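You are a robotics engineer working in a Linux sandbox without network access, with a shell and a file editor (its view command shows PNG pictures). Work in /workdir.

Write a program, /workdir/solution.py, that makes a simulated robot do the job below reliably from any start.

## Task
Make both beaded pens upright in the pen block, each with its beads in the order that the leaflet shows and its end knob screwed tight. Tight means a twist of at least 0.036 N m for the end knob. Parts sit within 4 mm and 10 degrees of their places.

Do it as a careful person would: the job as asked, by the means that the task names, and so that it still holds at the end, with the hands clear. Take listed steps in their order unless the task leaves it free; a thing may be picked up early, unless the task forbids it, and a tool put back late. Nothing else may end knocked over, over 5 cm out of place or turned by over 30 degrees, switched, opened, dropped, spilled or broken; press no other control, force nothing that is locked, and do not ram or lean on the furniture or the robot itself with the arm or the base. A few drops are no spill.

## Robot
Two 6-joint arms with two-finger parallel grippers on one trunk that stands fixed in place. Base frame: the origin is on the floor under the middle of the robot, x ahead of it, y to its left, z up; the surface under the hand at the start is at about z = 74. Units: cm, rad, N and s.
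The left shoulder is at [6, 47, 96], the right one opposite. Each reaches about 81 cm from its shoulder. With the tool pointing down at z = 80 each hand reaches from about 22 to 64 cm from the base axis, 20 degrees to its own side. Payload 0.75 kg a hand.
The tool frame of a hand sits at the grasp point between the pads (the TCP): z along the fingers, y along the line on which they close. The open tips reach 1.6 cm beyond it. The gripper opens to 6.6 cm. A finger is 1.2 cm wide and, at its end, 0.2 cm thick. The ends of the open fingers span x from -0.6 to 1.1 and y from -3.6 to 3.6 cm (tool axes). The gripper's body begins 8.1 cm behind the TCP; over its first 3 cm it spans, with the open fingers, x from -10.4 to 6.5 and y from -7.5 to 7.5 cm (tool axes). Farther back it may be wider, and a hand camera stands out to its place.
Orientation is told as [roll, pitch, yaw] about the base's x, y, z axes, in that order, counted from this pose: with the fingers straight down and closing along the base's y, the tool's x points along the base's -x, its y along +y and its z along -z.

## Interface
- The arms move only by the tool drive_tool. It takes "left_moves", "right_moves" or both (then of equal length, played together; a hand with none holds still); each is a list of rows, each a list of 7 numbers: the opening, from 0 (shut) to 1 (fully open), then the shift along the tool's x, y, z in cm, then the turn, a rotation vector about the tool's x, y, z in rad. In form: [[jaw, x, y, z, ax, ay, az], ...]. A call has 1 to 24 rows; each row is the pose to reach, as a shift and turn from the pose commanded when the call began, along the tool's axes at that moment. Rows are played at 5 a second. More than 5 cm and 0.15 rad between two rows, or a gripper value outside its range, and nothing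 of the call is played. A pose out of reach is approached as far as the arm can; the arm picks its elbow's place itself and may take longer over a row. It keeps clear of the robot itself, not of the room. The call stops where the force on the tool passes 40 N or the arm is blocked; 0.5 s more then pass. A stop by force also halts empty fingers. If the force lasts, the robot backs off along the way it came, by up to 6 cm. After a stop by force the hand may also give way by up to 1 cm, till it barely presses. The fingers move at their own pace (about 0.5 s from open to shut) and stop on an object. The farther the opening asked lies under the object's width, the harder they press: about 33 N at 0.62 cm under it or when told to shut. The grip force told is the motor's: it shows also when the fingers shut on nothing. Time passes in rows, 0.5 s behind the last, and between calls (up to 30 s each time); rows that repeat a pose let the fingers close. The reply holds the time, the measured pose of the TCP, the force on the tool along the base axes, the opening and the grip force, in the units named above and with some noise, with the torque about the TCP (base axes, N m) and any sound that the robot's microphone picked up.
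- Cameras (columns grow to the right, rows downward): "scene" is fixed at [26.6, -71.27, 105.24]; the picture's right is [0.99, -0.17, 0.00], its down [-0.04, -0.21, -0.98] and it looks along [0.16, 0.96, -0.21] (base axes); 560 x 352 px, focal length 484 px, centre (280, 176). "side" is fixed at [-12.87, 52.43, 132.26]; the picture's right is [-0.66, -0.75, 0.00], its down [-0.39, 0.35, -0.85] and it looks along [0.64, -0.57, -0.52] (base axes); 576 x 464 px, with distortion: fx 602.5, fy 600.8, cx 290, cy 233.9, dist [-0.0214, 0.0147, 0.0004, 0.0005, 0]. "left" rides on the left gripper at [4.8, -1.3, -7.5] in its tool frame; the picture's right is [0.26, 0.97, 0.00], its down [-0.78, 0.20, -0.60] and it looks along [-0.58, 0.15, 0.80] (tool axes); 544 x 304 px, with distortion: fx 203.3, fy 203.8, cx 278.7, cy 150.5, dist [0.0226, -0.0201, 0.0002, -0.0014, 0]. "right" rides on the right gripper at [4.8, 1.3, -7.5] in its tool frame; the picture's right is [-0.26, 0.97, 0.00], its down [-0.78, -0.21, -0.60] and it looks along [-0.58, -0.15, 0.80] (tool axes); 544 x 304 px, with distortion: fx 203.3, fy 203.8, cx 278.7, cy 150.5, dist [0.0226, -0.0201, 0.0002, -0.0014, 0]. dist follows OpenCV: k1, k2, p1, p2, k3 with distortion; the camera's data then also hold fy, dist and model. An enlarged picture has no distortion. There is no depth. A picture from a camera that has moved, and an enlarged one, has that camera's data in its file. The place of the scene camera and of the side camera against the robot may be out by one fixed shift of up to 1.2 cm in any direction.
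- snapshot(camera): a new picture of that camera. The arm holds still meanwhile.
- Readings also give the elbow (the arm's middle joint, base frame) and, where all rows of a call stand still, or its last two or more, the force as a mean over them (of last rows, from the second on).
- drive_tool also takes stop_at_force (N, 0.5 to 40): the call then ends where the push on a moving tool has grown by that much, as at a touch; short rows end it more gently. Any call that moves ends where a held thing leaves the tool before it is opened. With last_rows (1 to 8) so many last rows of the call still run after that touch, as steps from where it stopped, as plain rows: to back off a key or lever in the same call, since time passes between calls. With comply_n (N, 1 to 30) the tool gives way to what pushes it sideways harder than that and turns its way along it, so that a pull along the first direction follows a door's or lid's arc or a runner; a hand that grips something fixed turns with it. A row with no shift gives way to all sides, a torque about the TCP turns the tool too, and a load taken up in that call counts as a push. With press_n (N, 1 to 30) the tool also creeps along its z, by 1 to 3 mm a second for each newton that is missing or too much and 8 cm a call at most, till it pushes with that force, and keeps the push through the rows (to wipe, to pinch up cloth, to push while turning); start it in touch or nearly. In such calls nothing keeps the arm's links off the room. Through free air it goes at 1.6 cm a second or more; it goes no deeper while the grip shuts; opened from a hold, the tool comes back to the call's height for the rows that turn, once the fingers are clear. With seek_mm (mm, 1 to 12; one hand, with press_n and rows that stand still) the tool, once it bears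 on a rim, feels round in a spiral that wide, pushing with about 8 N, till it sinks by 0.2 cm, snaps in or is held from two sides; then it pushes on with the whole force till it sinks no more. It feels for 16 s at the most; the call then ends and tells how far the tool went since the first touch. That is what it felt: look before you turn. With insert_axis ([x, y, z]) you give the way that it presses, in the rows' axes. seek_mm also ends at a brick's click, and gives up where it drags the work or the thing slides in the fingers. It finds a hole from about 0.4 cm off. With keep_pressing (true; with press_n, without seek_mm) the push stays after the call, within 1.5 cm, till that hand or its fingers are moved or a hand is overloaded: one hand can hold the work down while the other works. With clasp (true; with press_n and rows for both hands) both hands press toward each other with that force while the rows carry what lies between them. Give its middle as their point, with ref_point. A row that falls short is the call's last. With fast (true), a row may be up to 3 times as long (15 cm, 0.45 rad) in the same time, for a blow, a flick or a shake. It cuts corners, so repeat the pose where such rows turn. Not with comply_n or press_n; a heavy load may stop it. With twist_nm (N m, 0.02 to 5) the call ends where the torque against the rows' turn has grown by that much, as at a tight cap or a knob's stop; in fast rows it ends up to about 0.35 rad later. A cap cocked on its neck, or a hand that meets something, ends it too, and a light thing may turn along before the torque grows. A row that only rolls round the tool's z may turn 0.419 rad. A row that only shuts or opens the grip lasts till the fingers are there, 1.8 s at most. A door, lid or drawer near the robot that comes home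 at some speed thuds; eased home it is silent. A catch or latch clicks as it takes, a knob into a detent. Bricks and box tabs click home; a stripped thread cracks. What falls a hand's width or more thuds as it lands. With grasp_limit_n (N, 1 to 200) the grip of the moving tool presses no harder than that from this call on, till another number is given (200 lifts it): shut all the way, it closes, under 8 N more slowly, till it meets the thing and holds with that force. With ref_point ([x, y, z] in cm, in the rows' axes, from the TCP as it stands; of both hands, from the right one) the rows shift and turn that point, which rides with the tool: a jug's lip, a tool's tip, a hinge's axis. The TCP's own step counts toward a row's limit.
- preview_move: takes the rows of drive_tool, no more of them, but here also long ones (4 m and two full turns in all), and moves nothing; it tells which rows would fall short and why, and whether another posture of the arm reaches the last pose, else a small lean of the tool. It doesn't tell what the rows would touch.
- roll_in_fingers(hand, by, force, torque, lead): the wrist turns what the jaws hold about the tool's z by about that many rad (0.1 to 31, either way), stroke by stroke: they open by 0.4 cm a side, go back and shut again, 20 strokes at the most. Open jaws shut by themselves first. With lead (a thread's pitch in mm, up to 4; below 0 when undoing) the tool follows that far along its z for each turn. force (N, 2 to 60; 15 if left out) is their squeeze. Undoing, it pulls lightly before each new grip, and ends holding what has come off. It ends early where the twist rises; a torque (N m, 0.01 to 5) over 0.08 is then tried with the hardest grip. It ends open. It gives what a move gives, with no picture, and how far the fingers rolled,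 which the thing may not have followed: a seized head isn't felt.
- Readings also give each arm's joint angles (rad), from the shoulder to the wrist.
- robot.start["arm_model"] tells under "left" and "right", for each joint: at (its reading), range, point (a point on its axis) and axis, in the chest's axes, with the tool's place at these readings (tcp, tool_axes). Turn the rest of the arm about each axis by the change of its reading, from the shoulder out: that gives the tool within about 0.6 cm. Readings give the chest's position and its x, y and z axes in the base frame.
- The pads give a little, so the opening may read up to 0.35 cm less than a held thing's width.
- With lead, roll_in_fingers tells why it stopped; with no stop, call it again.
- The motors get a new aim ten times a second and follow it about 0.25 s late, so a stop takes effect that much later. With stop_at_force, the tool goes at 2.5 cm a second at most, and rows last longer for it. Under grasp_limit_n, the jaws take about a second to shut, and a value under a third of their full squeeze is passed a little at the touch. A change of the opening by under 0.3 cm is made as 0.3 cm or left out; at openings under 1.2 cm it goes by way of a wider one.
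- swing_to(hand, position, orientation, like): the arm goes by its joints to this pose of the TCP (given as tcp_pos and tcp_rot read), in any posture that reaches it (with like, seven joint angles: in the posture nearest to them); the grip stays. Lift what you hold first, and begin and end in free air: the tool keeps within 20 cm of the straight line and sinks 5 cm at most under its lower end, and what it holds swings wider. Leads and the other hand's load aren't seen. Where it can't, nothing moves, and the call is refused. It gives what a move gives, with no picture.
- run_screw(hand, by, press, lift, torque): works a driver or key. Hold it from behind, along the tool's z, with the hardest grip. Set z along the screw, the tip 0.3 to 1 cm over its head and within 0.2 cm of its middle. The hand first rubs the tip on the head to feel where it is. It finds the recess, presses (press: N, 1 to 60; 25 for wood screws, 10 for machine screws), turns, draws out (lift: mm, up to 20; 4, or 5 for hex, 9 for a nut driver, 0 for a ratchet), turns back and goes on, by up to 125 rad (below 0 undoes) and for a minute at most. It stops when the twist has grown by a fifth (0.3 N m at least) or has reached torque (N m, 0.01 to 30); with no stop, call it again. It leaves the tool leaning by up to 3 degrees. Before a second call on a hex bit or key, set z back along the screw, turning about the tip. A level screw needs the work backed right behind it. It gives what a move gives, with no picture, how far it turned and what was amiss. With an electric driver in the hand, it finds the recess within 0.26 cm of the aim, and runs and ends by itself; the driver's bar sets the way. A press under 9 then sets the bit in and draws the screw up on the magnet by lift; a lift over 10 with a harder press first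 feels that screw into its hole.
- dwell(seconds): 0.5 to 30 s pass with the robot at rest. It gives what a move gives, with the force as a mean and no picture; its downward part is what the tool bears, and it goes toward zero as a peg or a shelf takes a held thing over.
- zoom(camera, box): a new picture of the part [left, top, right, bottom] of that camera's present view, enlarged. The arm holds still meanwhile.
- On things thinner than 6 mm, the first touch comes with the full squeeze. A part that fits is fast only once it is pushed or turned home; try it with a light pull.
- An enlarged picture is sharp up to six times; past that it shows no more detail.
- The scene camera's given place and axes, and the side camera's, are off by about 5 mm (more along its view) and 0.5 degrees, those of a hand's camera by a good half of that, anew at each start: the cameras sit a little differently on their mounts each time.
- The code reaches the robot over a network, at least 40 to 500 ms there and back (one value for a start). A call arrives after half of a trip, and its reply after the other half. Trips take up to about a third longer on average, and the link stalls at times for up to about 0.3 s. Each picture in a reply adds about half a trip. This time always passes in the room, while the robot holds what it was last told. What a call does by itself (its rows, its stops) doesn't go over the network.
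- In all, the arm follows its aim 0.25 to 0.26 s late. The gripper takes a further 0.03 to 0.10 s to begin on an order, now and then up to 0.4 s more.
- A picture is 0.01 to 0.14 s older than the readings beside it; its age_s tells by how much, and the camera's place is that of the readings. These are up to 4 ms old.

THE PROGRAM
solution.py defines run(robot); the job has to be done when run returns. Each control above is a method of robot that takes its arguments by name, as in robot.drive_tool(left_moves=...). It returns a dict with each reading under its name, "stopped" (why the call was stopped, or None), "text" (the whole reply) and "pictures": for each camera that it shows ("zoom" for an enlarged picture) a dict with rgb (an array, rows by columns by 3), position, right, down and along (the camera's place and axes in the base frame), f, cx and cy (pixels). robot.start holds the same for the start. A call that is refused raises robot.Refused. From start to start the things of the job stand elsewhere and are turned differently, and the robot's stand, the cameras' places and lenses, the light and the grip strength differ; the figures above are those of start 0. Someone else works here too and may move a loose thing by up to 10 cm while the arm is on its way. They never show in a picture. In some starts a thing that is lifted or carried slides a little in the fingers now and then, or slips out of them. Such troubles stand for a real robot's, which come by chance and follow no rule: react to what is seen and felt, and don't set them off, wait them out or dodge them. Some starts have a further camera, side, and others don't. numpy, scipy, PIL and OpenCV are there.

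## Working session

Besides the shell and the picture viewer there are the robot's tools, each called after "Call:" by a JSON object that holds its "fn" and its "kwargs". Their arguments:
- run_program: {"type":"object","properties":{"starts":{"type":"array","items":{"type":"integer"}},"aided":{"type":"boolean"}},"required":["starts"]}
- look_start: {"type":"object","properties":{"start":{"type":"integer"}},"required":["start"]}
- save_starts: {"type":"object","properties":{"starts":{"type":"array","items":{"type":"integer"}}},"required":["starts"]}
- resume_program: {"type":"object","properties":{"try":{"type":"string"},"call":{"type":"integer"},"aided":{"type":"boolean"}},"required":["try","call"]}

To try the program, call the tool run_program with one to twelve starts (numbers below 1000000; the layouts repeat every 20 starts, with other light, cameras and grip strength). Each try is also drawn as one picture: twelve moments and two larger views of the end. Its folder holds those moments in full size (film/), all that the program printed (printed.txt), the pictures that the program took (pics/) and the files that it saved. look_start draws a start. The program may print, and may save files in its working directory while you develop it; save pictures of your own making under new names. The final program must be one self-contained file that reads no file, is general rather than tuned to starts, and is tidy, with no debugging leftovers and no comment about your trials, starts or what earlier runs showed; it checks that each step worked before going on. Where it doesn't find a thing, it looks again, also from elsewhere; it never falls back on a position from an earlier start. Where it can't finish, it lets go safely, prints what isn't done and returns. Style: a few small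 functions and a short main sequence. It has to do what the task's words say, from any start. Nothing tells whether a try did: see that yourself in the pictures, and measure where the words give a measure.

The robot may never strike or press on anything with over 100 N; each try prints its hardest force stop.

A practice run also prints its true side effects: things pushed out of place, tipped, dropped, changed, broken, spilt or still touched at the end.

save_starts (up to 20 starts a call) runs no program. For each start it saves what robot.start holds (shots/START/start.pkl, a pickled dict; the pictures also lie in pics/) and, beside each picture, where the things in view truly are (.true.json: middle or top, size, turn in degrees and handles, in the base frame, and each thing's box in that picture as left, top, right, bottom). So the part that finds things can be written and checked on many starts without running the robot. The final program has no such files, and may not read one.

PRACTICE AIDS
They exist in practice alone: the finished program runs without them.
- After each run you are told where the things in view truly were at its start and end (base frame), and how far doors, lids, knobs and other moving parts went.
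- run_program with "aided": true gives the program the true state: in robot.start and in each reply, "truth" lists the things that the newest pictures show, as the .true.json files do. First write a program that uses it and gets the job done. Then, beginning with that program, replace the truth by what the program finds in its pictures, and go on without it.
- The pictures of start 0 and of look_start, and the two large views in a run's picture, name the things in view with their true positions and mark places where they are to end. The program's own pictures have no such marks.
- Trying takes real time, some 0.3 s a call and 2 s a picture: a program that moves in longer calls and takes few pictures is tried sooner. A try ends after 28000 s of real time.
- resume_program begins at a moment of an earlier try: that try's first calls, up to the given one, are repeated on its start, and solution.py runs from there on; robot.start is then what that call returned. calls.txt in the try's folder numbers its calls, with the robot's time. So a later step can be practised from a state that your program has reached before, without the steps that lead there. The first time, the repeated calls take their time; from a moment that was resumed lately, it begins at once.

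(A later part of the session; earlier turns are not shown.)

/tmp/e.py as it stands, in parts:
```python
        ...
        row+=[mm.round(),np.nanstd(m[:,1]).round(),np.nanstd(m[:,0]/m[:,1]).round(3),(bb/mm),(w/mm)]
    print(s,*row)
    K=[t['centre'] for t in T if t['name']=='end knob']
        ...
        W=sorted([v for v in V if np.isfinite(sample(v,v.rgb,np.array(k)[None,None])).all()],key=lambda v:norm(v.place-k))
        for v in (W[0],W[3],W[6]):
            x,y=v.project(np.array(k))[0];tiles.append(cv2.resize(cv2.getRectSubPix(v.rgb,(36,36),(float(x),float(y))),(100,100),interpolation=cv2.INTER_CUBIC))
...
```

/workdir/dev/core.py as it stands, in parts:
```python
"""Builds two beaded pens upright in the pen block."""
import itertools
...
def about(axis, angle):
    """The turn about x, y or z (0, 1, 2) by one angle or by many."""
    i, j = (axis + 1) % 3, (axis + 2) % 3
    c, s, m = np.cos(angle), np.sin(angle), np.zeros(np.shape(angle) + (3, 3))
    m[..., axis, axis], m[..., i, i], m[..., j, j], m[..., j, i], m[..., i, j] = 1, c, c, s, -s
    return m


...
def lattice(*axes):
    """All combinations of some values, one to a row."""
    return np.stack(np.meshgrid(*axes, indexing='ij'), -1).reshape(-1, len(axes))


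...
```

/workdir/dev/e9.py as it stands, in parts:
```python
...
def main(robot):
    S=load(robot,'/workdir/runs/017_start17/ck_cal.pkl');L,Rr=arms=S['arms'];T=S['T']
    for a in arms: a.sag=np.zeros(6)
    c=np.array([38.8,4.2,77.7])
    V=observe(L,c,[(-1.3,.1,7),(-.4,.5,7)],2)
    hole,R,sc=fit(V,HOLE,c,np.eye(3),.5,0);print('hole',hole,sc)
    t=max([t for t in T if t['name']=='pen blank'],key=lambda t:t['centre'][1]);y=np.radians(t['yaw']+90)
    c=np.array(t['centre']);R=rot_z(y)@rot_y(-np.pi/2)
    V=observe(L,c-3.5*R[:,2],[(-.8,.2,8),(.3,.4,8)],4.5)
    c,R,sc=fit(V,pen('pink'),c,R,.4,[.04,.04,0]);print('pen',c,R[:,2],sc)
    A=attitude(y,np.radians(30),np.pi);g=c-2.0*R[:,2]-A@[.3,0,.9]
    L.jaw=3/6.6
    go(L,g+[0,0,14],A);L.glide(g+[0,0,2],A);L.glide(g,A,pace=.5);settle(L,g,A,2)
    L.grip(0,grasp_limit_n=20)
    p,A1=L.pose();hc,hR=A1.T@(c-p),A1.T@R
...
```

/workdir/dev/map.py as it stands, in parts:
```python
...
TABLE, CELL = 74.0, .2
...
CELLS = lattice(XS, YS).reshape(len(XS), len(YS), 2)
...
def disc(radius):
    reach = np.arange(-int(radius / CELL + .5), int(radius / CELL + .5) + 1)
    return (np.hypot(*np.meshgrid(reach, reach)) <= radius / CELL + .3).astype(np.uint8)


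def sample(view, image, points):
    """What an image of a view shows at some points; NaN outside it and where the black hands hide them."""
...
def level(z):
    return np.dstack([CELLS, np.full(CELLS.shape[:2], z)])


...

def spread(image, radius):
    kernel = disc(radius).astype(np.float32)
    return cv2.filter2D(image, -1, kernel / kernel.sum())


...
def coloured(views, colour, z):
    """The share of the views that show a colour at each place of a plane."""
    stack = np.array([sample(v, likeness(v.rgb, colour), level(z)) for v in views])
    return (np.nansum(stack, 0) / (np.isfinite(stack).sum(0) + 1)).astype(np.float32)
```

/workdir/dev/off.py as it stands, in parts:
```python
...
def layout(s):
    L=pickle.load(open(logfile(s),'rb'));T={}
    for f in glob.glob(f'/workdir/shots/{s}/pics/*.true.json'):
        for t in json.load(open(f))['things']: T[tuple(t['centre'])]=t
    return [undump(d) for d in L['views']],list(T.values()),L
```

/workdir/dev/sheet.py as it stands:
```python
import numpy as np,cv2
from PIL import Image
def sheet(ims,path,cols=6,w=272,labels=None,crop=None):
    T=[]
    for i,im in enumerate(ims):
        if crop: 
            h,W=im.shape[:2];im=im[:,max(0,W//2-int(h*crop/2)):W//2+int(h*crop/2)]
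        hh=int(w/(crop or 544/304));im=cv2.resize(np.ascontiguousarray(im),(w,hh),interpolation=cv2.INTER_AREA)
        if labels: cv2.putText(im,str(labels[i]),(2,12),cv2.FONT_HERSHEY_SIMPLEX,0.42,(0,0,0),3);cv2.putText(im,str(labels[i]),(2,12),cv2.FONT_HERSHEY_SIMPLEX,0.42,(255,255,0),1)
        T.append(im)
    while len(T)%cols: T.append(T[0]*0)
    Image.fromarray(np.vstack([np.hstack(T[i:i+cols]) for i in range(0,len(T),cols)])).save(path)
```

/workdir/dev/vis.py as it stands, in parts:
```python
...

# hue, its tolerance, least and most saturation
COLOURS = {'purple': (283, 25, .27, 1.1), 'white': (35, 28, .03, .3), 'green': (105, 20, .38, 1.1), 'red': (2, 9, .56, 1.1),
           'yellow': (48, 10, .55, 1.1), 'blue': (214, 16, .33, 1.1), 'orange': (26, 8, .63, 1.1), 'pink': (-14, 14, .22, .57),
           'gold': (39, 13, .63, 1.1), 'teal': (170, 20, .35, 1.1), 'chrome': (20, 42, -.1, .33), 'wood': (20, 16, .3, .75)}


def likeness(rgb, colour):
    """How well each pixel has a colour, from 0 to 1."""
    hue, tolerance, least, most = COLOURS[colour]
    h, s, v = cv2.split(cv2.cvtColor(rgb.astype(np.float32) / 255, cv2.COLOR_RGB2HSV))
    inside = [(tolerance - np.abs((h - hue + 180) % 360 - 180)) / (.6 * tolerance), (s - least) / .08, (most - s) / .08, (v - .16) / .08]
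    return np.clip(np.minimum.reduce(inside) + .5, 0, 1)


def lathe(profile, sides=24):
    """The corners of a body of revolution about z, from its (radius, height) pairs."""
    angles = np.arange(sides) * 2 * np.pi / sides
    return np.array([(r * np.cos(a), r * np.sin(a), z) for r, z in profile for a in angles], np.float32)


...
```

```bash
cd /workdir && sed -i 's/for v in (W\[0\],W\[3\],W\[6\])/for v in (W[0],W[len(W)\/\/4],W[len(W)\/\/2])/; s/    print(s,\*row)/    print(s,row[0],row[4],row[5],row[9])/' /tmp/e.py && dev/py /tmp/e.py
```

```text
0 [173. 192. 164.] [1.37 1.18 1.27] [195. 213. 180.] [1.22 1.06 1.14]
1 [173. 195. 167.] [1.37 1.17 1.26] [198. 223. 188.] [1.18 1.03 1.11]
2 [165. 183. 154.] [1.37 1.17 1.25] [159. 170. 139.] [1.39 1.19 1.28]
3 [177. 199. 177.] [1.32 1.16 1.25] [203. 224. 202.] [1.19 1.05 1.16]
4 [185. 202. 166.] [1.27 1.14 1.25] [197. 218. 181.] [1.2  1.06 1.16]
5 [203. 223. 194.] [1.17 1.06 1.11] [241. 254. 230.] [0.97 0.92 0.96]
6 [152. 170. 138.] [1.46 1.23 1.31] [159. 181. 150.] [1.39 1.18 1.25]
7 [147. 170. 147.] [1.46 1.24 1.33] [170. 191. 161.] [1.39 1.18 1.26]
8 [154. 175. 156.] [1.49 1.27 1.34] [167. 196. 174.] [1.39 1.18 1.25]
9 [168. 178. 141.] [1.36 1.19 1.29] [204. 220. 176.] [1.13 1.01 1.12]
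10 [158. 179. 153.] [1.4  1.21 1.32] [163. 199. 178.] [1.39 1.18 1.27]
11 [192. 211. 172.] [1.24 1.09 1.18] [185. 209. 175.] [1.29 1.13 1.22]
12 [177. 206. 185.] [1.35 1.15 1.22] [174. 216. 196.] [1.31 1.1  1.18]
13 [147. 163. 134.] [1.45 1.23 1.33] [167. 185. 152.] [1.36 1.15 1.24]
14 [205. 226. 186.] [1.11 1.06 1.1 ] [186. 213. 179.] [1.27 1.1  1.18]
15 [171. 191. 165.] [1.34 1.15 1.23] [176. 197. 173.] [1.28 1.09 1.16]
16 [178. 205. 178.] [1.33 1.14 1.23] [200. 226. 198.] [1.18 1.03 1.13]
17 [157. 182. 153.] [1.48 1.27 1.39] [184. 200. 158.] [1.29 1.12 1.23]
18 [170. 177. 143.] [1.39 1.21 1.31] [178. 201. 169.] [1.3  1.13 1.2 ]
19 [143. 155. 130.] [1.51 1.28 1.38] [169. 194. 168.] [1.37 1.17 1.25]
```

View /workdir/v/k.png

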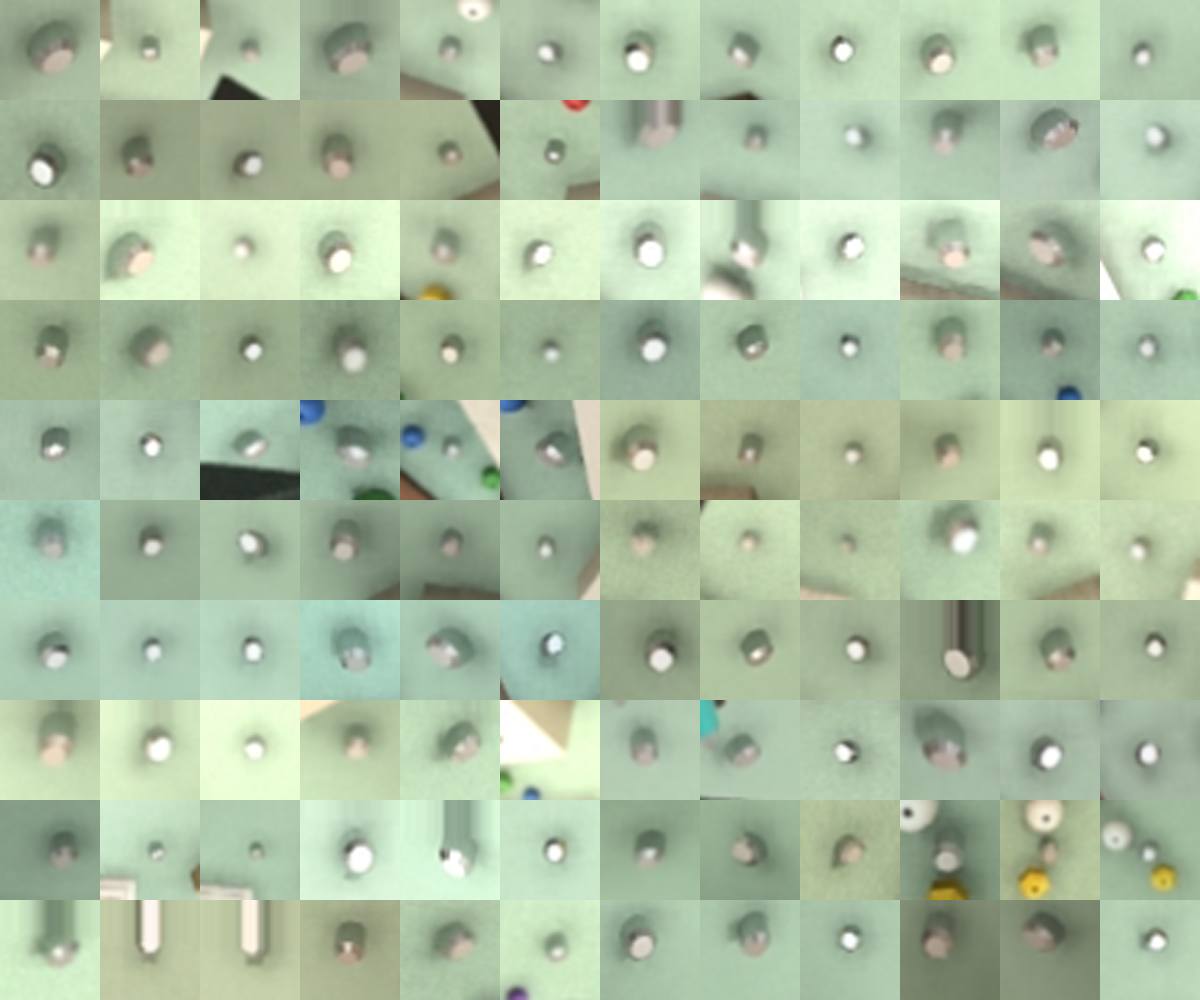

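```bash
cd /workdir && python3 - <<'EOF'
s=open('dev/vis.py').read()
a=s.index('# hue, its tolerance');b=s.index('def lathe')
s=s[:a]+'''# hue, its tolerance, least and most saturation
COLOURS = {'purple': (283, 25, .27, 1.1), 'green': (105, 20, .38, 1.1), 'red': (2, 9, .56, 1.1), 'yellow': (48, 10, .55, 1.1),
           'blue': (214, 16, .33, 1.1), 'orange': (26, 8, .63, 1.1), 'pink': (-14, 14, .22, .57), 'gold': (39, 13, .63, 1.1),
           'teal': (170, 20, .35, 1.1), 'wood': (20, 16, .3, .75), 'white': (None, None, -.1, .3)}


def likeness(rgb, colour):
    """How well each pixel has a colour, from 0 to 1. White is any pale colour without a green tint."""
    hue, tolerance, least, most = COLOURS[colour]
    rgb = rgb.astype(np.float32) / 255
    h, s, v = cv2.split(cv2.cvtColor(rgb, cv2.COLOR_RGB2HSV))
    if hue is None:
        tone = np.minimum((.065 - np.abs(1 - (rgb[..., 0] + rgb[..., 2]) / (2 * rgb[..., 1] + .01))) / .04, (v - .35) / .1)
    else:
        tone = (tolerance - np.abs((h - hue + 180) % 360 - 180)) / (.6 * tolerance)
    return np.clip(np.minimum.reduce([tone, (s - least) / .08, (most - s) / .08, (v - .16) / .08]) + .5, 0, 1)


'''+s[b:]
s=s.replace("'chrome'","'white'")
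open('dev/vis.py','w').write(s)
s=open('dev/map.py').read()
a=s.index('def spread')
s=s[:a]+'''def coloured(views, colour, z):
    """The share of the views that show a colour at each place of a plane."""
    stack = np.array([sample(v, likeness(v.rgb, colour), level(z)) for v in views])
    return (np.nansum(stack, 0) / (np.isfinite(stack).sum(0) + .5)).astype(np.float32)


def stencil(image, reach, yaw, inside, outside):
    """How much more of an image lies inside a figure than just outside it, wherever it is laid."""
    u, v = np.moveaxis(lattice(*[np.arange(-reach, reach + .1, CELL)] * 2) @ about(2, yaw)[:2, :2], 1, 0)
    kernel = sum(sign * zone / zone.sum() / len(zones) for sign, zones in ((1, inside(u, v)), (-1, outside(u, v))) for zone in zones)
    return cv2.filter2D(image, -1, kernel.reshape(round(len(u) ** .5), -1))


def peaks(score, count):
    """The cells of the best local maxima of a map."""
    found = np.argwhere((score >= cv2.dilate(score, disc(1.2))) & (score > .08))
    return sorted(map(tuple, found), key=lambda ij: -score[ij])[:count]


def blobs(image, radius):
    return stencil(image, 2.2, 0, lambda u, v: [np.hypot(u, v) < .75 * radius], lambda u, v: [np.abs(np.hypot(u, v) - radius - .7) < .3])


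def bars(image, yaw):
    return stencil(image, 4.6, yaw, lambda u, v: [(abs(u) < 3.3) & (abs(v) < .45)],
                   lambda u, v: [(abs(u) < 3.3) & (abs(abs(v) - 1.2) < .3), (abs(abs(u) - 4.1) < .4) & (abs(v) < .45)])


def blocks(image, yaw):
    return stencil(image, 8.4, yaw, lambda u, v: [(abs(u) < 6.8) & (abs(v) < 3.1)],
                   lambda u, v: [np.hypot(abs(u) - 4, v) < .5, np.abs(np.maximum(abs(u) - 7, abs(v) - 3.3) - .6) < .4])
EOF
cat > /tmp/d.py <<'EOF'
import os;os.environ['PARTS']='core vis map'
exec(open('/workdir/dev/off.py').read())
KIND=dict(purple='round',green='facet',red='round',blue='round',pink='round',orange='large',yellow='facet',gold='space',white='large',chrome='end k')
R=dict(round=.8,large=1.05,facet=.9,space=.7);R['end k']=.55
for s in map(int,sys.argv[1:]):
    V,T,L=layout(s);t0=time.time();row=[];off=None;D3=[];free=np.ones(CELLS.shape[:2],np.float32)
    yaws=np.arange(0,np.pi,np.pi/36)
    def best(f,m):
        S=np.array([f(m,y) for y in yaws]);M=S.max(0);pk=peaks(M,2);return [(M[ij],CELLS[ij],yaws[S[:,ij[0],ij[1]].argmax()]) for ij in pk]
    B=best(blocks,coloured(V,'white',77.7));t=[t for t in T if t['name']=='pen block'][0]
    off=B[0][1]-t['centre'][:2];row.append(f'blk {B[0][0]:.2f}:{B[1][0]:.2f} {off} {(np.degrees(B[0][2])-t["yaw"]+90)%180-90:.0f}')
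    loc=(CELLS-B[0][1])@about(2,B[0][2])[:2,:2];free[(np.abs(loc)<[7.5,3.8]).all(2)]=0
    for c,t in zip(('teal','pink'),sorted([t for t in T if t['name']=='pen blank'],key=lambda t:t['centre'][1])):
        B=best(bars,coloured(V,c,76.2));y=np.radians(t['yaw']+90);u=np.array([np.cos(y),np.sin(y)])
        row.append(f'{c} {B[0][0]:.2f}:{B[1][0] if len(B)>1 else 0:.2f} {norm(B[0][1]-off-t["centre"][:2]-3.5*u):.1f}')
        loc=(CELLS-off-t['centre'][:2])@about(2,y)[:2,:2];free[(np.abs(loc)<[9,1.3]).all(2)]=0
    wood=coloured(V,'wood',74.9)
    for c,k in KIND.items():
        r=R[k];C=[]
        for z in (74.9,75.9) if c!='chrome' else (75.2,):
            m=coloured(V,c.replace('chrome','white'),z);sc=blobs(m,r)
            w=stencil(wood,2.2,0,lambda u,v:[np.abs(np.hypot(u,v)-r-.7)<.3],lambda u,v:[])
            sc+=dict(white=-.4,chrome=-.4,gold=.2).get(c,0)*w;sc*=free
            C+=[(sc[ij],np.r_[CELLS[ij],z]) for ij in peaks(sc,20)]
        C.sort(key=lambda p:-p[0]);D=[]
        for v,p in C:
            if all(norm(p[:2]-q[:2])>1.3 for q in [d[1] for d in D]): D.append((v,p))
        P=np.array([t['centre'] for t in T if t['name'][:5]==k])
        ok=[norm(P[:,:2]+off[:2]-p[:2],axis=1).min()<1.0 for v,p in D];n=2 if c in('gold','chrome') else 1
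        good=[i for i in range(len(D)) if ok[i]][:n];bad=[i for i in range(len(D)) if not ok[i]]
        for i in good: free[norm(CELLS-D[i][1][:2],axis=2)<1.4]=0
        f=D[bad[0]] if bad else (0,np.zeros(3))
        if c in('white','chrome') or good!=list(range(n)): row.append(f"{c[:3]} {'/'.join('%d'%(100*D[i][0]) for i in good)}:{100*f[0]:.0f}"+('' if good==list(range(n)) else f' RANK{good}{[D[i][1][:2].round().tolist() for i in bad[:3]]}'))
    print(s,' '.join(row),round(time.time()-t0),flush=True)
EOF
(dev/py /tmp/d.py 0 1 2 3 4 5 6 7 8 9 > /tmp/o1 & dev/py /tmp/d.py 10 11 12 13 14 15 16 17 18 19 > /tmp/o2; wait); cat /tmp/o1 /tmp/o2
```

```text
  File "<stdin>", line 26
    s=s[:a]+'''def coloured(views, colour, z):
            ^
SyntaxError: unterminated triple-quoted string literal (detected at line 56)
Traceback (most recent call last):
  File "/tmp/d.py", line 10, in <module>
    B=best(blocks,coloured(V,'white',77.7));t=[t for t in T if t['name']=='pen block'][0]
           ^^^^^^
NameError: name 'blocks' is not defined
Traceback (most recent call last):
  File "/tmp/d.py", line 10, in <module>
    B=best(blocks,coloured(V,'white',77.7));t=[t for t in T if t['name']=='pen block'][0]
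           ^^^^^^
NameError: name 'blocks' is not defined
```

```bash
cd /workdir; ls; ls dev
```

```text
dev
pics
runs
shots
solution.py
start0
v
an1.py
an2.py
an3.py
core.py
core_old.py
e1.py
e10.py
e11.py
e12.py
e13.py
e14.py
e2.py
e3.py
e4.py
e5.py
e6.py
e7.py
e8.py
e9.py
fit.py
har.py
lib0.py
map.py
mk.sh
off.py
py
sfm.py
shape.py
sheet.py
t2.py
t_cal.py
vis.py
x1.py
```

```bash
cd /workdir; cat dev/core.py
```

```text
"""Builds two beaded pens upright in the pen block."""
import itertools

import cv2
import numpy as np
from numpy.linalg import norm
from scipy.spatial.transform import Rotation

UP = np.array([0.0, 0.0, 1.0])


class Trouble(Exception):
    """A step did not work."""


# ---------------------------------------------------------------- geometry

def unit(v):
    return v / norm(v, axis=-1, keepdims=True)


def turn(vector):
    return Rotation.from_rotvec(vector).as_matrix()


def turn_of(matrix):
    return Rotation.from_matrix(matrix).as_rotvec()


def about(axis, angle):
    """The turn about x, y or z (0, 1, 2) by one angle or by many."""
    i, j = (axis + 1) % 3, (axis + 2) % 3
    c, s, m = np.cos(angle), np.sin(angle), np.zeros(np.shape(angle) + (3, 3))
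    m[..., axis, axis], m[..., i, i], m[..., j, j], m[..., j, i], m[..., i, j] = 1, c, c, s, -s
    return m


def righting(direction):
    """The least turn that makes a direction point up."""
    axis = np.cross(direction, UP) + [1e-9, 0, 0]
    return turn(unit(axis) * np.arccos(np.clip(direction[..., 2:], -1, 1)))


def bearing(v):
    return np.arctan2(v[..., 1], v[..., 0])


def wrap(a):
    return (a + np.pi) % (2 * np.pi) - np.pi


def lattice(*axes):
    """All combinations of some values, one to a row."""
    return np.stack(np.meshgrid(*axes, indexing='ij'), -1).reshape(-1, len(axes))


def attitude(heading, lean):
    """Tool axes with the fingers leaning from straight down toward a heading."""
    return about(2, heading) @ about(1, np.pi - lean)


def crossing(origins, rays):
    """The point nearest to some rays."""
    across = np.eye(3) - rays[:, :, None] * rays[:, None, :]
    return np.linalg.solve(across.sum(0) + 1e-9 * np.eye(3), np.einsum('nij,nj->i', across, origins))


# ---------------------------------------------------------------- one arm

class Arm:
    """An arm that is steered by the true pose of its tool.

    Its errors are 6 joint offsets, the base's tilt (2) and shift (3), the camera's turn (3) and
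    shift (3) on its mount, and the sag of three joints under gravity.
    """
    ERROR_SIZE = np.array([.015, .01, .01, .05, .05, .05] + [.005] * 2 + [.3] * 3
                          + [.004] * 3 + [.3] * 3 + [.002] * 3)
    PLAY = np.array([.0025, .011, .004, .002, .003, .002])     # half of each joint's dead band, rad

    def __init__(self, robot, name):
        self.robot, self.name, self.side = robot, name, 1 if name == 'left' else -1
        model = robot.start['arm_model'][name]
        self.signs = np.array([-self.side, 1, 1, -self.side, 1, -self.side])
        points, chest = np.array(model['point']), np.array(robot.start['chest position'])
        self.shoulder = points[1] + chest
        self.links = norm(np.diff([points[1], points[3], points[5], model['tcp']], axis=0), axis=1)
        upper = points[3] - points[1]
        self.crank = np.arctan2(norm(upper[:2]), upper[2]) - model['at'][1]
        self.limits = np.delete(model['range'], 2, 0)
        self.errors = np.zeros(len(self.ERROR_SIZE))
        self.q = np.delete(model['at'], 2) * self.signs
        self.aim = self.q.copy()
        self.sag = np.zeros(6)
        self.opening = 6.6
        self.reply = robot.start
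        self.held = None
        place, axes = self.read_pose(self.q)
        self.picture = robot.start['pictures'][name]
        self.mount = np.array([4.82, -1.275 * self.side, -7.46]), axes.T @ camera_axes(self.picture)
        self.camera_shift = self.picture['position'] - place - axes @ self.mount[0]

    def elbow(self, q):
        return self.shoulder + self.links[0] * (about(2, q[..., 0]) @ about(1, q[..., 1] + self.crank))[..., 2]

    def read_pose(self, q):
        """The tool's place and axes as the robot reads them at joint angles q."""
        fore = about(2, q[..., 0]) @ about(1, q[..., 1] + q[..., 2])
        axes = fore @ about(2, q[..., 3]) @ about(1, q[..., 4]) @ about(2, q[..., 5])
        return self.elbow(q) + self.links[1] * fore[..., 2] + self.links[2] * axes[..., 2], axes

    def read_joints(self, place, axes):
        """The inverse of read_pose, with a straight elbow where the arm is too short."""
        upper, fore, hand = self.links
        wrist = place - hand * axes[..., 2] - self.shoulder
        far = np.clip(norm(wrist, axis=-1), 15, upper + fore - 1e-6)
        bend = np.arccos((far ** 2 - upper ** 2 - fore ** 2) / (2 * upper * fore))
        pitch = np.arccos(unit(wrist)[..., 2]) - np.arcsin(fore * np.sin(bend) / far)
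        rest = about(1, -pitch - bend) @ about(2, -bearing(wrist)) @ axes
        return np.stack([bearing(wrist), pitch - self.crank, bend + self.crank, bearing(rest[..., 2]),
                         np.arccos(np.clip(rest[..., 2, 2], -1, 1)), np.arctan2(rest[..., 2, 1], -rest[..., 2, 0])], -1)

    def offsets(self, q, errors):
        fore, roll, bend = q[..., 1] + q[..., 2], q[..., 3], q[..., 4]
        tool = np.sin(fore) * np.cos(bend) + np.cos(fore) * np.sin(bend) * np.cos(roll)
        wrist = np.cos(fore) * np.sin(bend) + np.sin(fore) * np.cos(bend) * np.cos(roll)
        loads = np.stack([np.sin(q[..., 1] + self.crank) + .6 * np.sin(fore) + .15 * tool, np.sin(fore) + .25 * tool, wrist], -1)
        return errors[:6] + (loads * errors[17:]) @ np.eye(6)[[1, 2, 4]]

    def pose(self, q=None, errors=None):
        """The tool's true place and axes."""
        q, errors = self.q if q is None else q, self.errors if errors is None else errors
        place, axes = self.read_pose(q + self.offsets(q, errors))
        tilt = about(0, errors[6]) @ about(1, errors[7])
        return self.shoulder + errors[8:11] + (place - self.shoulder) @ tilt.T, tilt @ axes

    def camera_pose(self, q, errors=None):
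        errors = self.errors if errors is None else errors
        place, axes = self.pose(q, errors)
        return place + axes @ (self.mount[0] + errors[14:17]), axes @ turn(errors[11:14]) @ self.mount[1]

    def joints_for(self, place, axes):
        """The joint readings at which the tool truly has a pose, or many; NaN where there are none."""
        tilt = about(0, self.errors[6]) @ about(1, self.errors[7])
        true = self.read_joints(self.shoulder + (place - self.shoulder - self.errors[8:11]) @ tilt, tilt.T @ axes)
        q = wrap(true - self.offsets(true, self.errors))
        good = (self.leeway(q) > .03) & (np.minimum(q, true)[..., 2] > self.crank + .15) & (np.minimum(q, true)[..., 4] > .12)
        return np.where(good[..., None], q, np.nan)

    def leeway(self, q):
        return np.minimum(q - self.limits[:, 0], self.limits[:, 1] - q).min(-1)

    def strain(self, q):
        """How awkward postures are: near a joint's end, or with the elbow or the wrist nearly straight."""
        return .02 / self.leeway(q) ** 2 + .1 / (q[..., 2] - self.crank) ** 2 + .1 / q[..., 4] ** 2

    def note(self, reply):
        """Takes the joint angles from a reply, refined by the finer reading of the tool's place."""
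        self.reply = reply
        q = np.delete(reply[self.name + '_joint angles'], 2) * self.signs
        place = self.read_pose(q)[0]
        slope = (self.read_pose(q + 1e-4 * np.eye(6))[0] - place).T / 1e-4
        miss = reply[self.name + '_tcp_pos'] - place
        self.q = q + slope.T @ np.linalg.solve(slope @ slope.T + 100 * np.eye(3), miss)

    @property
    def width(self):
        return self.reply[self.name + '_width']

    def play(self, aims, **options):
        """Sends joint aims as rows, in as many calls as it takes."""
        aims = list(aims)
        while aims:
            place, axes = self.read_pose(self.aim)
            rows = []
            while aims and len(rows) < 24 and not (rows and norm(rows[-1][4:]) > 2.7):
                self.aim = aims.pop(0)
                goal, goal_axes = self.read_pose(self.aim)
                rows.append([float(v) for v in (self.opening / 6.6, *axes.T @ (goal - place), *turn_of(axes.T @ goal_axes))])
            self.note(self.robot.drive_tool(**{self.name + '_moves': rows}, **options))
            if self.reply['stopped']:
                self.aim = self.q.copy()
                raise Trouble(f'the {self.name} arm {self.reply["stopped"]}')

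    def steps(self, start, end, pace):
        """Joint aims from start to end, at most pace cm apart at the tool."""
        places, axes = self.read_pose(np.linspace(start, end, 9))
        shift = norm(np.diff(places, axis=0), axis=1).max()
        angle = norm(turn_of(axes[:-1].transpose(0, 2, 1) @ axes[1:]), axis=1).max()
        count = max(8 * shift / pace, 8 * angle / .13, np.abs(end - start).max() / .2, 1)
        return list(np.linspace(start, end, int(np.ceil(count)) + 1)[1:])

    def follow(self, path, rest=1, pace=4.0, touching=False, **options):
        """Moves through a list of joint readings, leading the joints by their friction and their sag."""
        aims, before = [self.aim], self.q
        for last, q in zip([self.q, *path], path):
            aims += self.steps(aims[-1], q - self.sag + self.PLAY * np.clip((q - last) / .0018, -1, 1) ** 3, pace)
        self.play(aims[1:] + aims[-1:] * rest, **options)
        if not touching and rest:
            lag, moved = self.q - self.aim, self.q - (before if len(path) < 2 else path[-2])
            stuck = np.clip(self.sag, lag - self.PLAY, lag + self.PLAY)
            self.sag += .7 * (np.where(np.abs(moved) > .002, lag + np.sign(moved) * self.PLAY, stuck) - self.sag)

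    def line(self, start, end, spacing=1.0):
        """The joint readings along a straight line between two poses."""
        swing = turn_of(start[1].T @ end[1])
        count = int(max(norm(end[0] - start[0]) / spacing, norm(swing) / .08)) + 1
        t = np.arange(1, count + 1)[:, None] / count
        return self.joints_for(start[0] + t * (end[0] - start[0]), start[1] @ turn(t * swing))

    def glide(self, place, axes=None, pace=1.0, **options):
        """Moves the tool along a straight line, by pace cm a row."""
        start = self.pose()
        path = self.line(start, (place, start[1] if axes is None else axes), pace)
        if not np.abs(np.diff([self.q, *path], axis=0)).max() < .7:
            raise Trouble(f'the {self.name} arm cannot reach {place.round(1)}')
        self.follow(path, **options)

    def grip(self, opening, force=200):
        self.opening = opening
        self.play([self.aim], grasp_limit_n=force)

    def look(self, point=None, radius=None):
        """A picture from the hand's camera: all of it, or enlarged on a ball around a point."""
        if point is None:
            picture = self.robot.snapshot(camera=self.name)['pictures'][self.name]
        else:
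            whole = View(self, self.picture, self.q)
            height, width = whole.rgb.shape[:2]
            ball = whole.project(point + radius * np.vstack([whole.axes.T[:2], -whole.axes.T[:2]]))
            half = max(np.ptp(ball[:, 1]), np.ptp(ball[:, 0]) * height / width, height / 6) / 2
            half = np.array([width / height, 1]) * min(half, height / 2.2)
            middle = np.clip(ball.mean(0), half, [width, height] - half)
            box = [int(round(v)) for v in (*middle - half, *middle + half)]
            picture = self.robot.zoom(camera=self.name, box=box)['pictures']['zoom']
        axes = camera_axes(picture) @ self.mount[1].T
        q = self.read_joints(picture['position'] - self.camera_shift - axes @ self.mount[0], axes)
        return View(self, picture, q if np.abs(q - self.q).max() < .05 else self.q)


# ---------------------------------------------------------------- pictures

def camera_axes(picture):
    u, _, v = np.linalg.svd(np.array([picture['right'], picture['down'], picture['along']]).T)
    return u @ v


class View:
    """A picture from a hand's camera, with the camera's true place and axes."""

    def __init__(self, arm, picture, q):
        self.arm, self.q, self.rgb, self.width = arm, q, picture['rgb'], arm.width
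        self.f = picture['f']
        self.matrix = np.array([[self.f, 0, picture['cx'] - .5], [0, picture.get('fy', self.f), picture['cy'] - .5], [0, 0, 1]])
        self.dist = np.array(picture.get('dist', np.zeros(5)), float)
        self.cache = {}
        self.update()

    def update(self):
        self.place, self.axes = self.arm.camera_pose(self.q)

    def project(self, points):
        local = (np.reshape(points, (-1, 3)) - self.place) @ self.axes
        flat = local[:, :2] / np.maximum(local[:, 2:], 1e-3)
        r2 = np.minimum((flat ** 2).sum(1, keepdims=True), 3.0)
        k1, k2, p1, p2 = self.dist[:4]
        bent = flat * (1 + k1 * r2 + k2 * r2 ** 2 + 2 * np.clip(flat, -2, 2) @ [[p2], [p1]]) + r2 * [p2, p1]
        return bent * np.diag(self.matrix)[:2] + self.matrix[:2, 2]

    def flat(self, pixels):
        return cv2.undistortPoints(np.reshape(pixels, (-1, 1, 2)).astype(float), self.matrix, self.dist)[:, 0]

    def rays(self, pixels):
        flat = self.flat(pixels)
        return unit(np.c_[flat, np.ones(len(flat))] @ self.axes.T)

    def at_height(self, pixels, z):
        rays = self.rays(pixels)
        return self.place + rays * ((z - self.place[2]) / rays[:, 2:])

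    def layers(self, colour, step):
        """Log brightness of red, green and blue, and likeness to a colour, blurred to suit a step."""
        key = colour, round(2 * np.log2(step))
        if key not in self.cache:
            like = likeness(self.rgb, colour) if colour in COLOURS else np.zeros(self.rgb.shape[:2], np.float32)
            stack = np.dstack([np.log(self.rgb.astype(np.float32) + 10), like])
            self.cache[key] = cv2.GaussianBlur(stack, (0, 0), .55 * 2 ** (key[1] / 2))
        return self.cache[key]


# ---------------------------------------------------------------- calibration

def landmarks(view):
    """SIFT points of a picture, away from the black fingers."""
    bright = cv2.morphologyEx((view.rgb.max(2) > 75).astype(np.uint8), cv2.MORPH_CLOSE, np.ones((9, 9)))
    sift = cv2.SIFT_create(1200, contrastThreshold=.02, enable_precise_upscale=True)
    points, marks = sift.detectAndCompute(cv2.cvtColor(view.rgb, cv2.COLOR_RGB2GRAY), cv2.erode(bright, np.ones((7, 7))))
    return view.flat([p.pt for p in points]), np.sqrt(marks / marks.sum(1, keepdims=True))


def matches(a, b):
    likeness = a @ b.T
    best = likeness.argmax(1)
    gaps = np.sqrt(2.00001 - 2 * np.partition(likeness, -2, axis=1)[:, -2:])
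    good = np.flatnonzero((likeness.argmax(0)[best] == np.arange(len(a))) & (gaps[:, 1] < .75 * gaps[:, 0]))
    return good, best[good]


def tracks(views, flats, pairs, slack):
    """Chains the matches that agree with the cameras' poses; gives 3D points and their sightings."""
    rays = [unit(np.c_[f, np.ones(len(f))] @ v.axes.T) for v, f in zip(views, flats)]
    groups = {}
    for (i, j), (a, b) in pairs.items():
        good = np.abs(np.cross(rays[i][a], rays[j][b]) @ unit(views[i].place - views[j].place)) < slack
        for m, n in zip(a[good], b[good]):
            one, two = groups.get((i, m), {i: m}), groups.get((j, n), {j: n})
            if one is not two and not one.keys() & two.keys():
                one.update(two)
                groups.update({key: one for key in one.items()})
    points, sightings = [], []
    for group in {id(g): g for g in groups.values() if len(g) > 2}.values():
        origins, seen = np.array([views[i].place for i in group]), np.array([rays[i][m] for i, m in group.items()])
        point = crossing(origins, seen)
        if np.median(norm(unit(point - origins) - seen, axis=1)) < slack and 8 < norm(point - origins, axis=1).min() < 120:
            sightings += [(i, len(points), *flats[i][m]) for i, m in group.items()]
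            points.append(point)
    return np.array(points), np.array(sightings)


def adjust(arms, views, points, sightings, scales):
    """Bundle adjustment of the arms' errors and the points; gives the misses in pixels."""
    which, point = sightings[:, :2].T.astype(int)
    size, f = len(Arm.ERROR_SIZE), views[0].f
    prior = np.tile(Arm.ERROR_SIZE, len(arms)) ** -2.0
    for scale in scales:
        slopes = np.zeros((len(views), 6, size * len(arms)))
        for view, slope in zip(views, slopes):
            for k in range(size):
                place, axes = view.arm.camera_pose(view.q, view.arm.errors + 1e-5 * np.eye(size)[k])
                spin = axes @ view.axes.T
                slope[:, arms.index(view.arm) * size + k] = np.r_[spin[2, 1], spin[0, 2], spin[1, 0], place - view.place] / 1e-5
        axes, offset = np.array([v.axes for v in views])[which], points[point] - np.array([v.place for v in views])[which]
        local = np.einsum('nji,nj->ni', axes, offset)
        depth = np.maximum(local[:, 2:], 1)
        miss = (local[:, :2] / depth - sightings[:, 2:]) * f
        weight = 2 / np.sqrt(1 + (miss ** 2).sum(1, keepdims=True) / scale ** 2)
        by_point = (axes[:, :, :2] - axes[:, :, 2:] * (local[:, :2] / depth)[:, None]).transpose(0, 2, 1) * (f * weight / depth)[..., None]
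        by_error = np.concatenate([np.cross(by_point, offset[:, None]), -by_point], 2) @ slopes[which]
        own, mixed, pull = np.zeros((len(points), 3, 3)) + 1e-3 * np.eye(3), np.zeros((len(points), 3, len(prior))), np.zeros((len(points), 3))
        np.add.at(own, point, by_point.transpose(0, 2, 1) @ by_point)
        np.add.at(mixed, point, by_point.transpose(0, 2, 1) @ by_error)
        np.add.at(pull, point, np.einsum('nij,ni->nj', by_point, miss * weight))
        own = np.linalg.inv(own)
        flat, shared = by_error.reshape(-1, len(prior)), (own @ mixed).reshape(-1, len(prior))
        step = -np.linalg.solve(flat.T @ flat + np.diag(prior) - mixed.reshape(-1, len(prior)).T @ shared,
                                flat.T @ (miss * weight).ravel() + prior * np.concatenate([a.errors for a in arms]) - shared.T @ pull.ravel())
        points -= np.einsum('nij,nj->ni', own, pull + mixed @ step)
        for arm, change in zip(arms, step.reshape(len(arms), -1)):
            arm.errors = arm.errors + change
        for view in views:
            view.update()
    return norm(miss, axis=1)


def calibrate(arms, views):
    """Finds the arms' errors from pictures of the same things taken in many postures."""
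    flats, marks = zip(*map(landmarks, views))
    pairs = {(i, j): matches(marks[i], marks[j]) for i, j in itertools.combinations(range(len(views)), 2)}
    for slack, scales in ((.1, np.geomspace(10, 1, 8)), (.012, np.geomspace(2, .5, 5)), (.005, [.5] * 4)):
        points, sightings = tracks(views, flats, pairs, slack)
        misses = adjust(arms, views, points, sightings, scales)
    return points, misses
```

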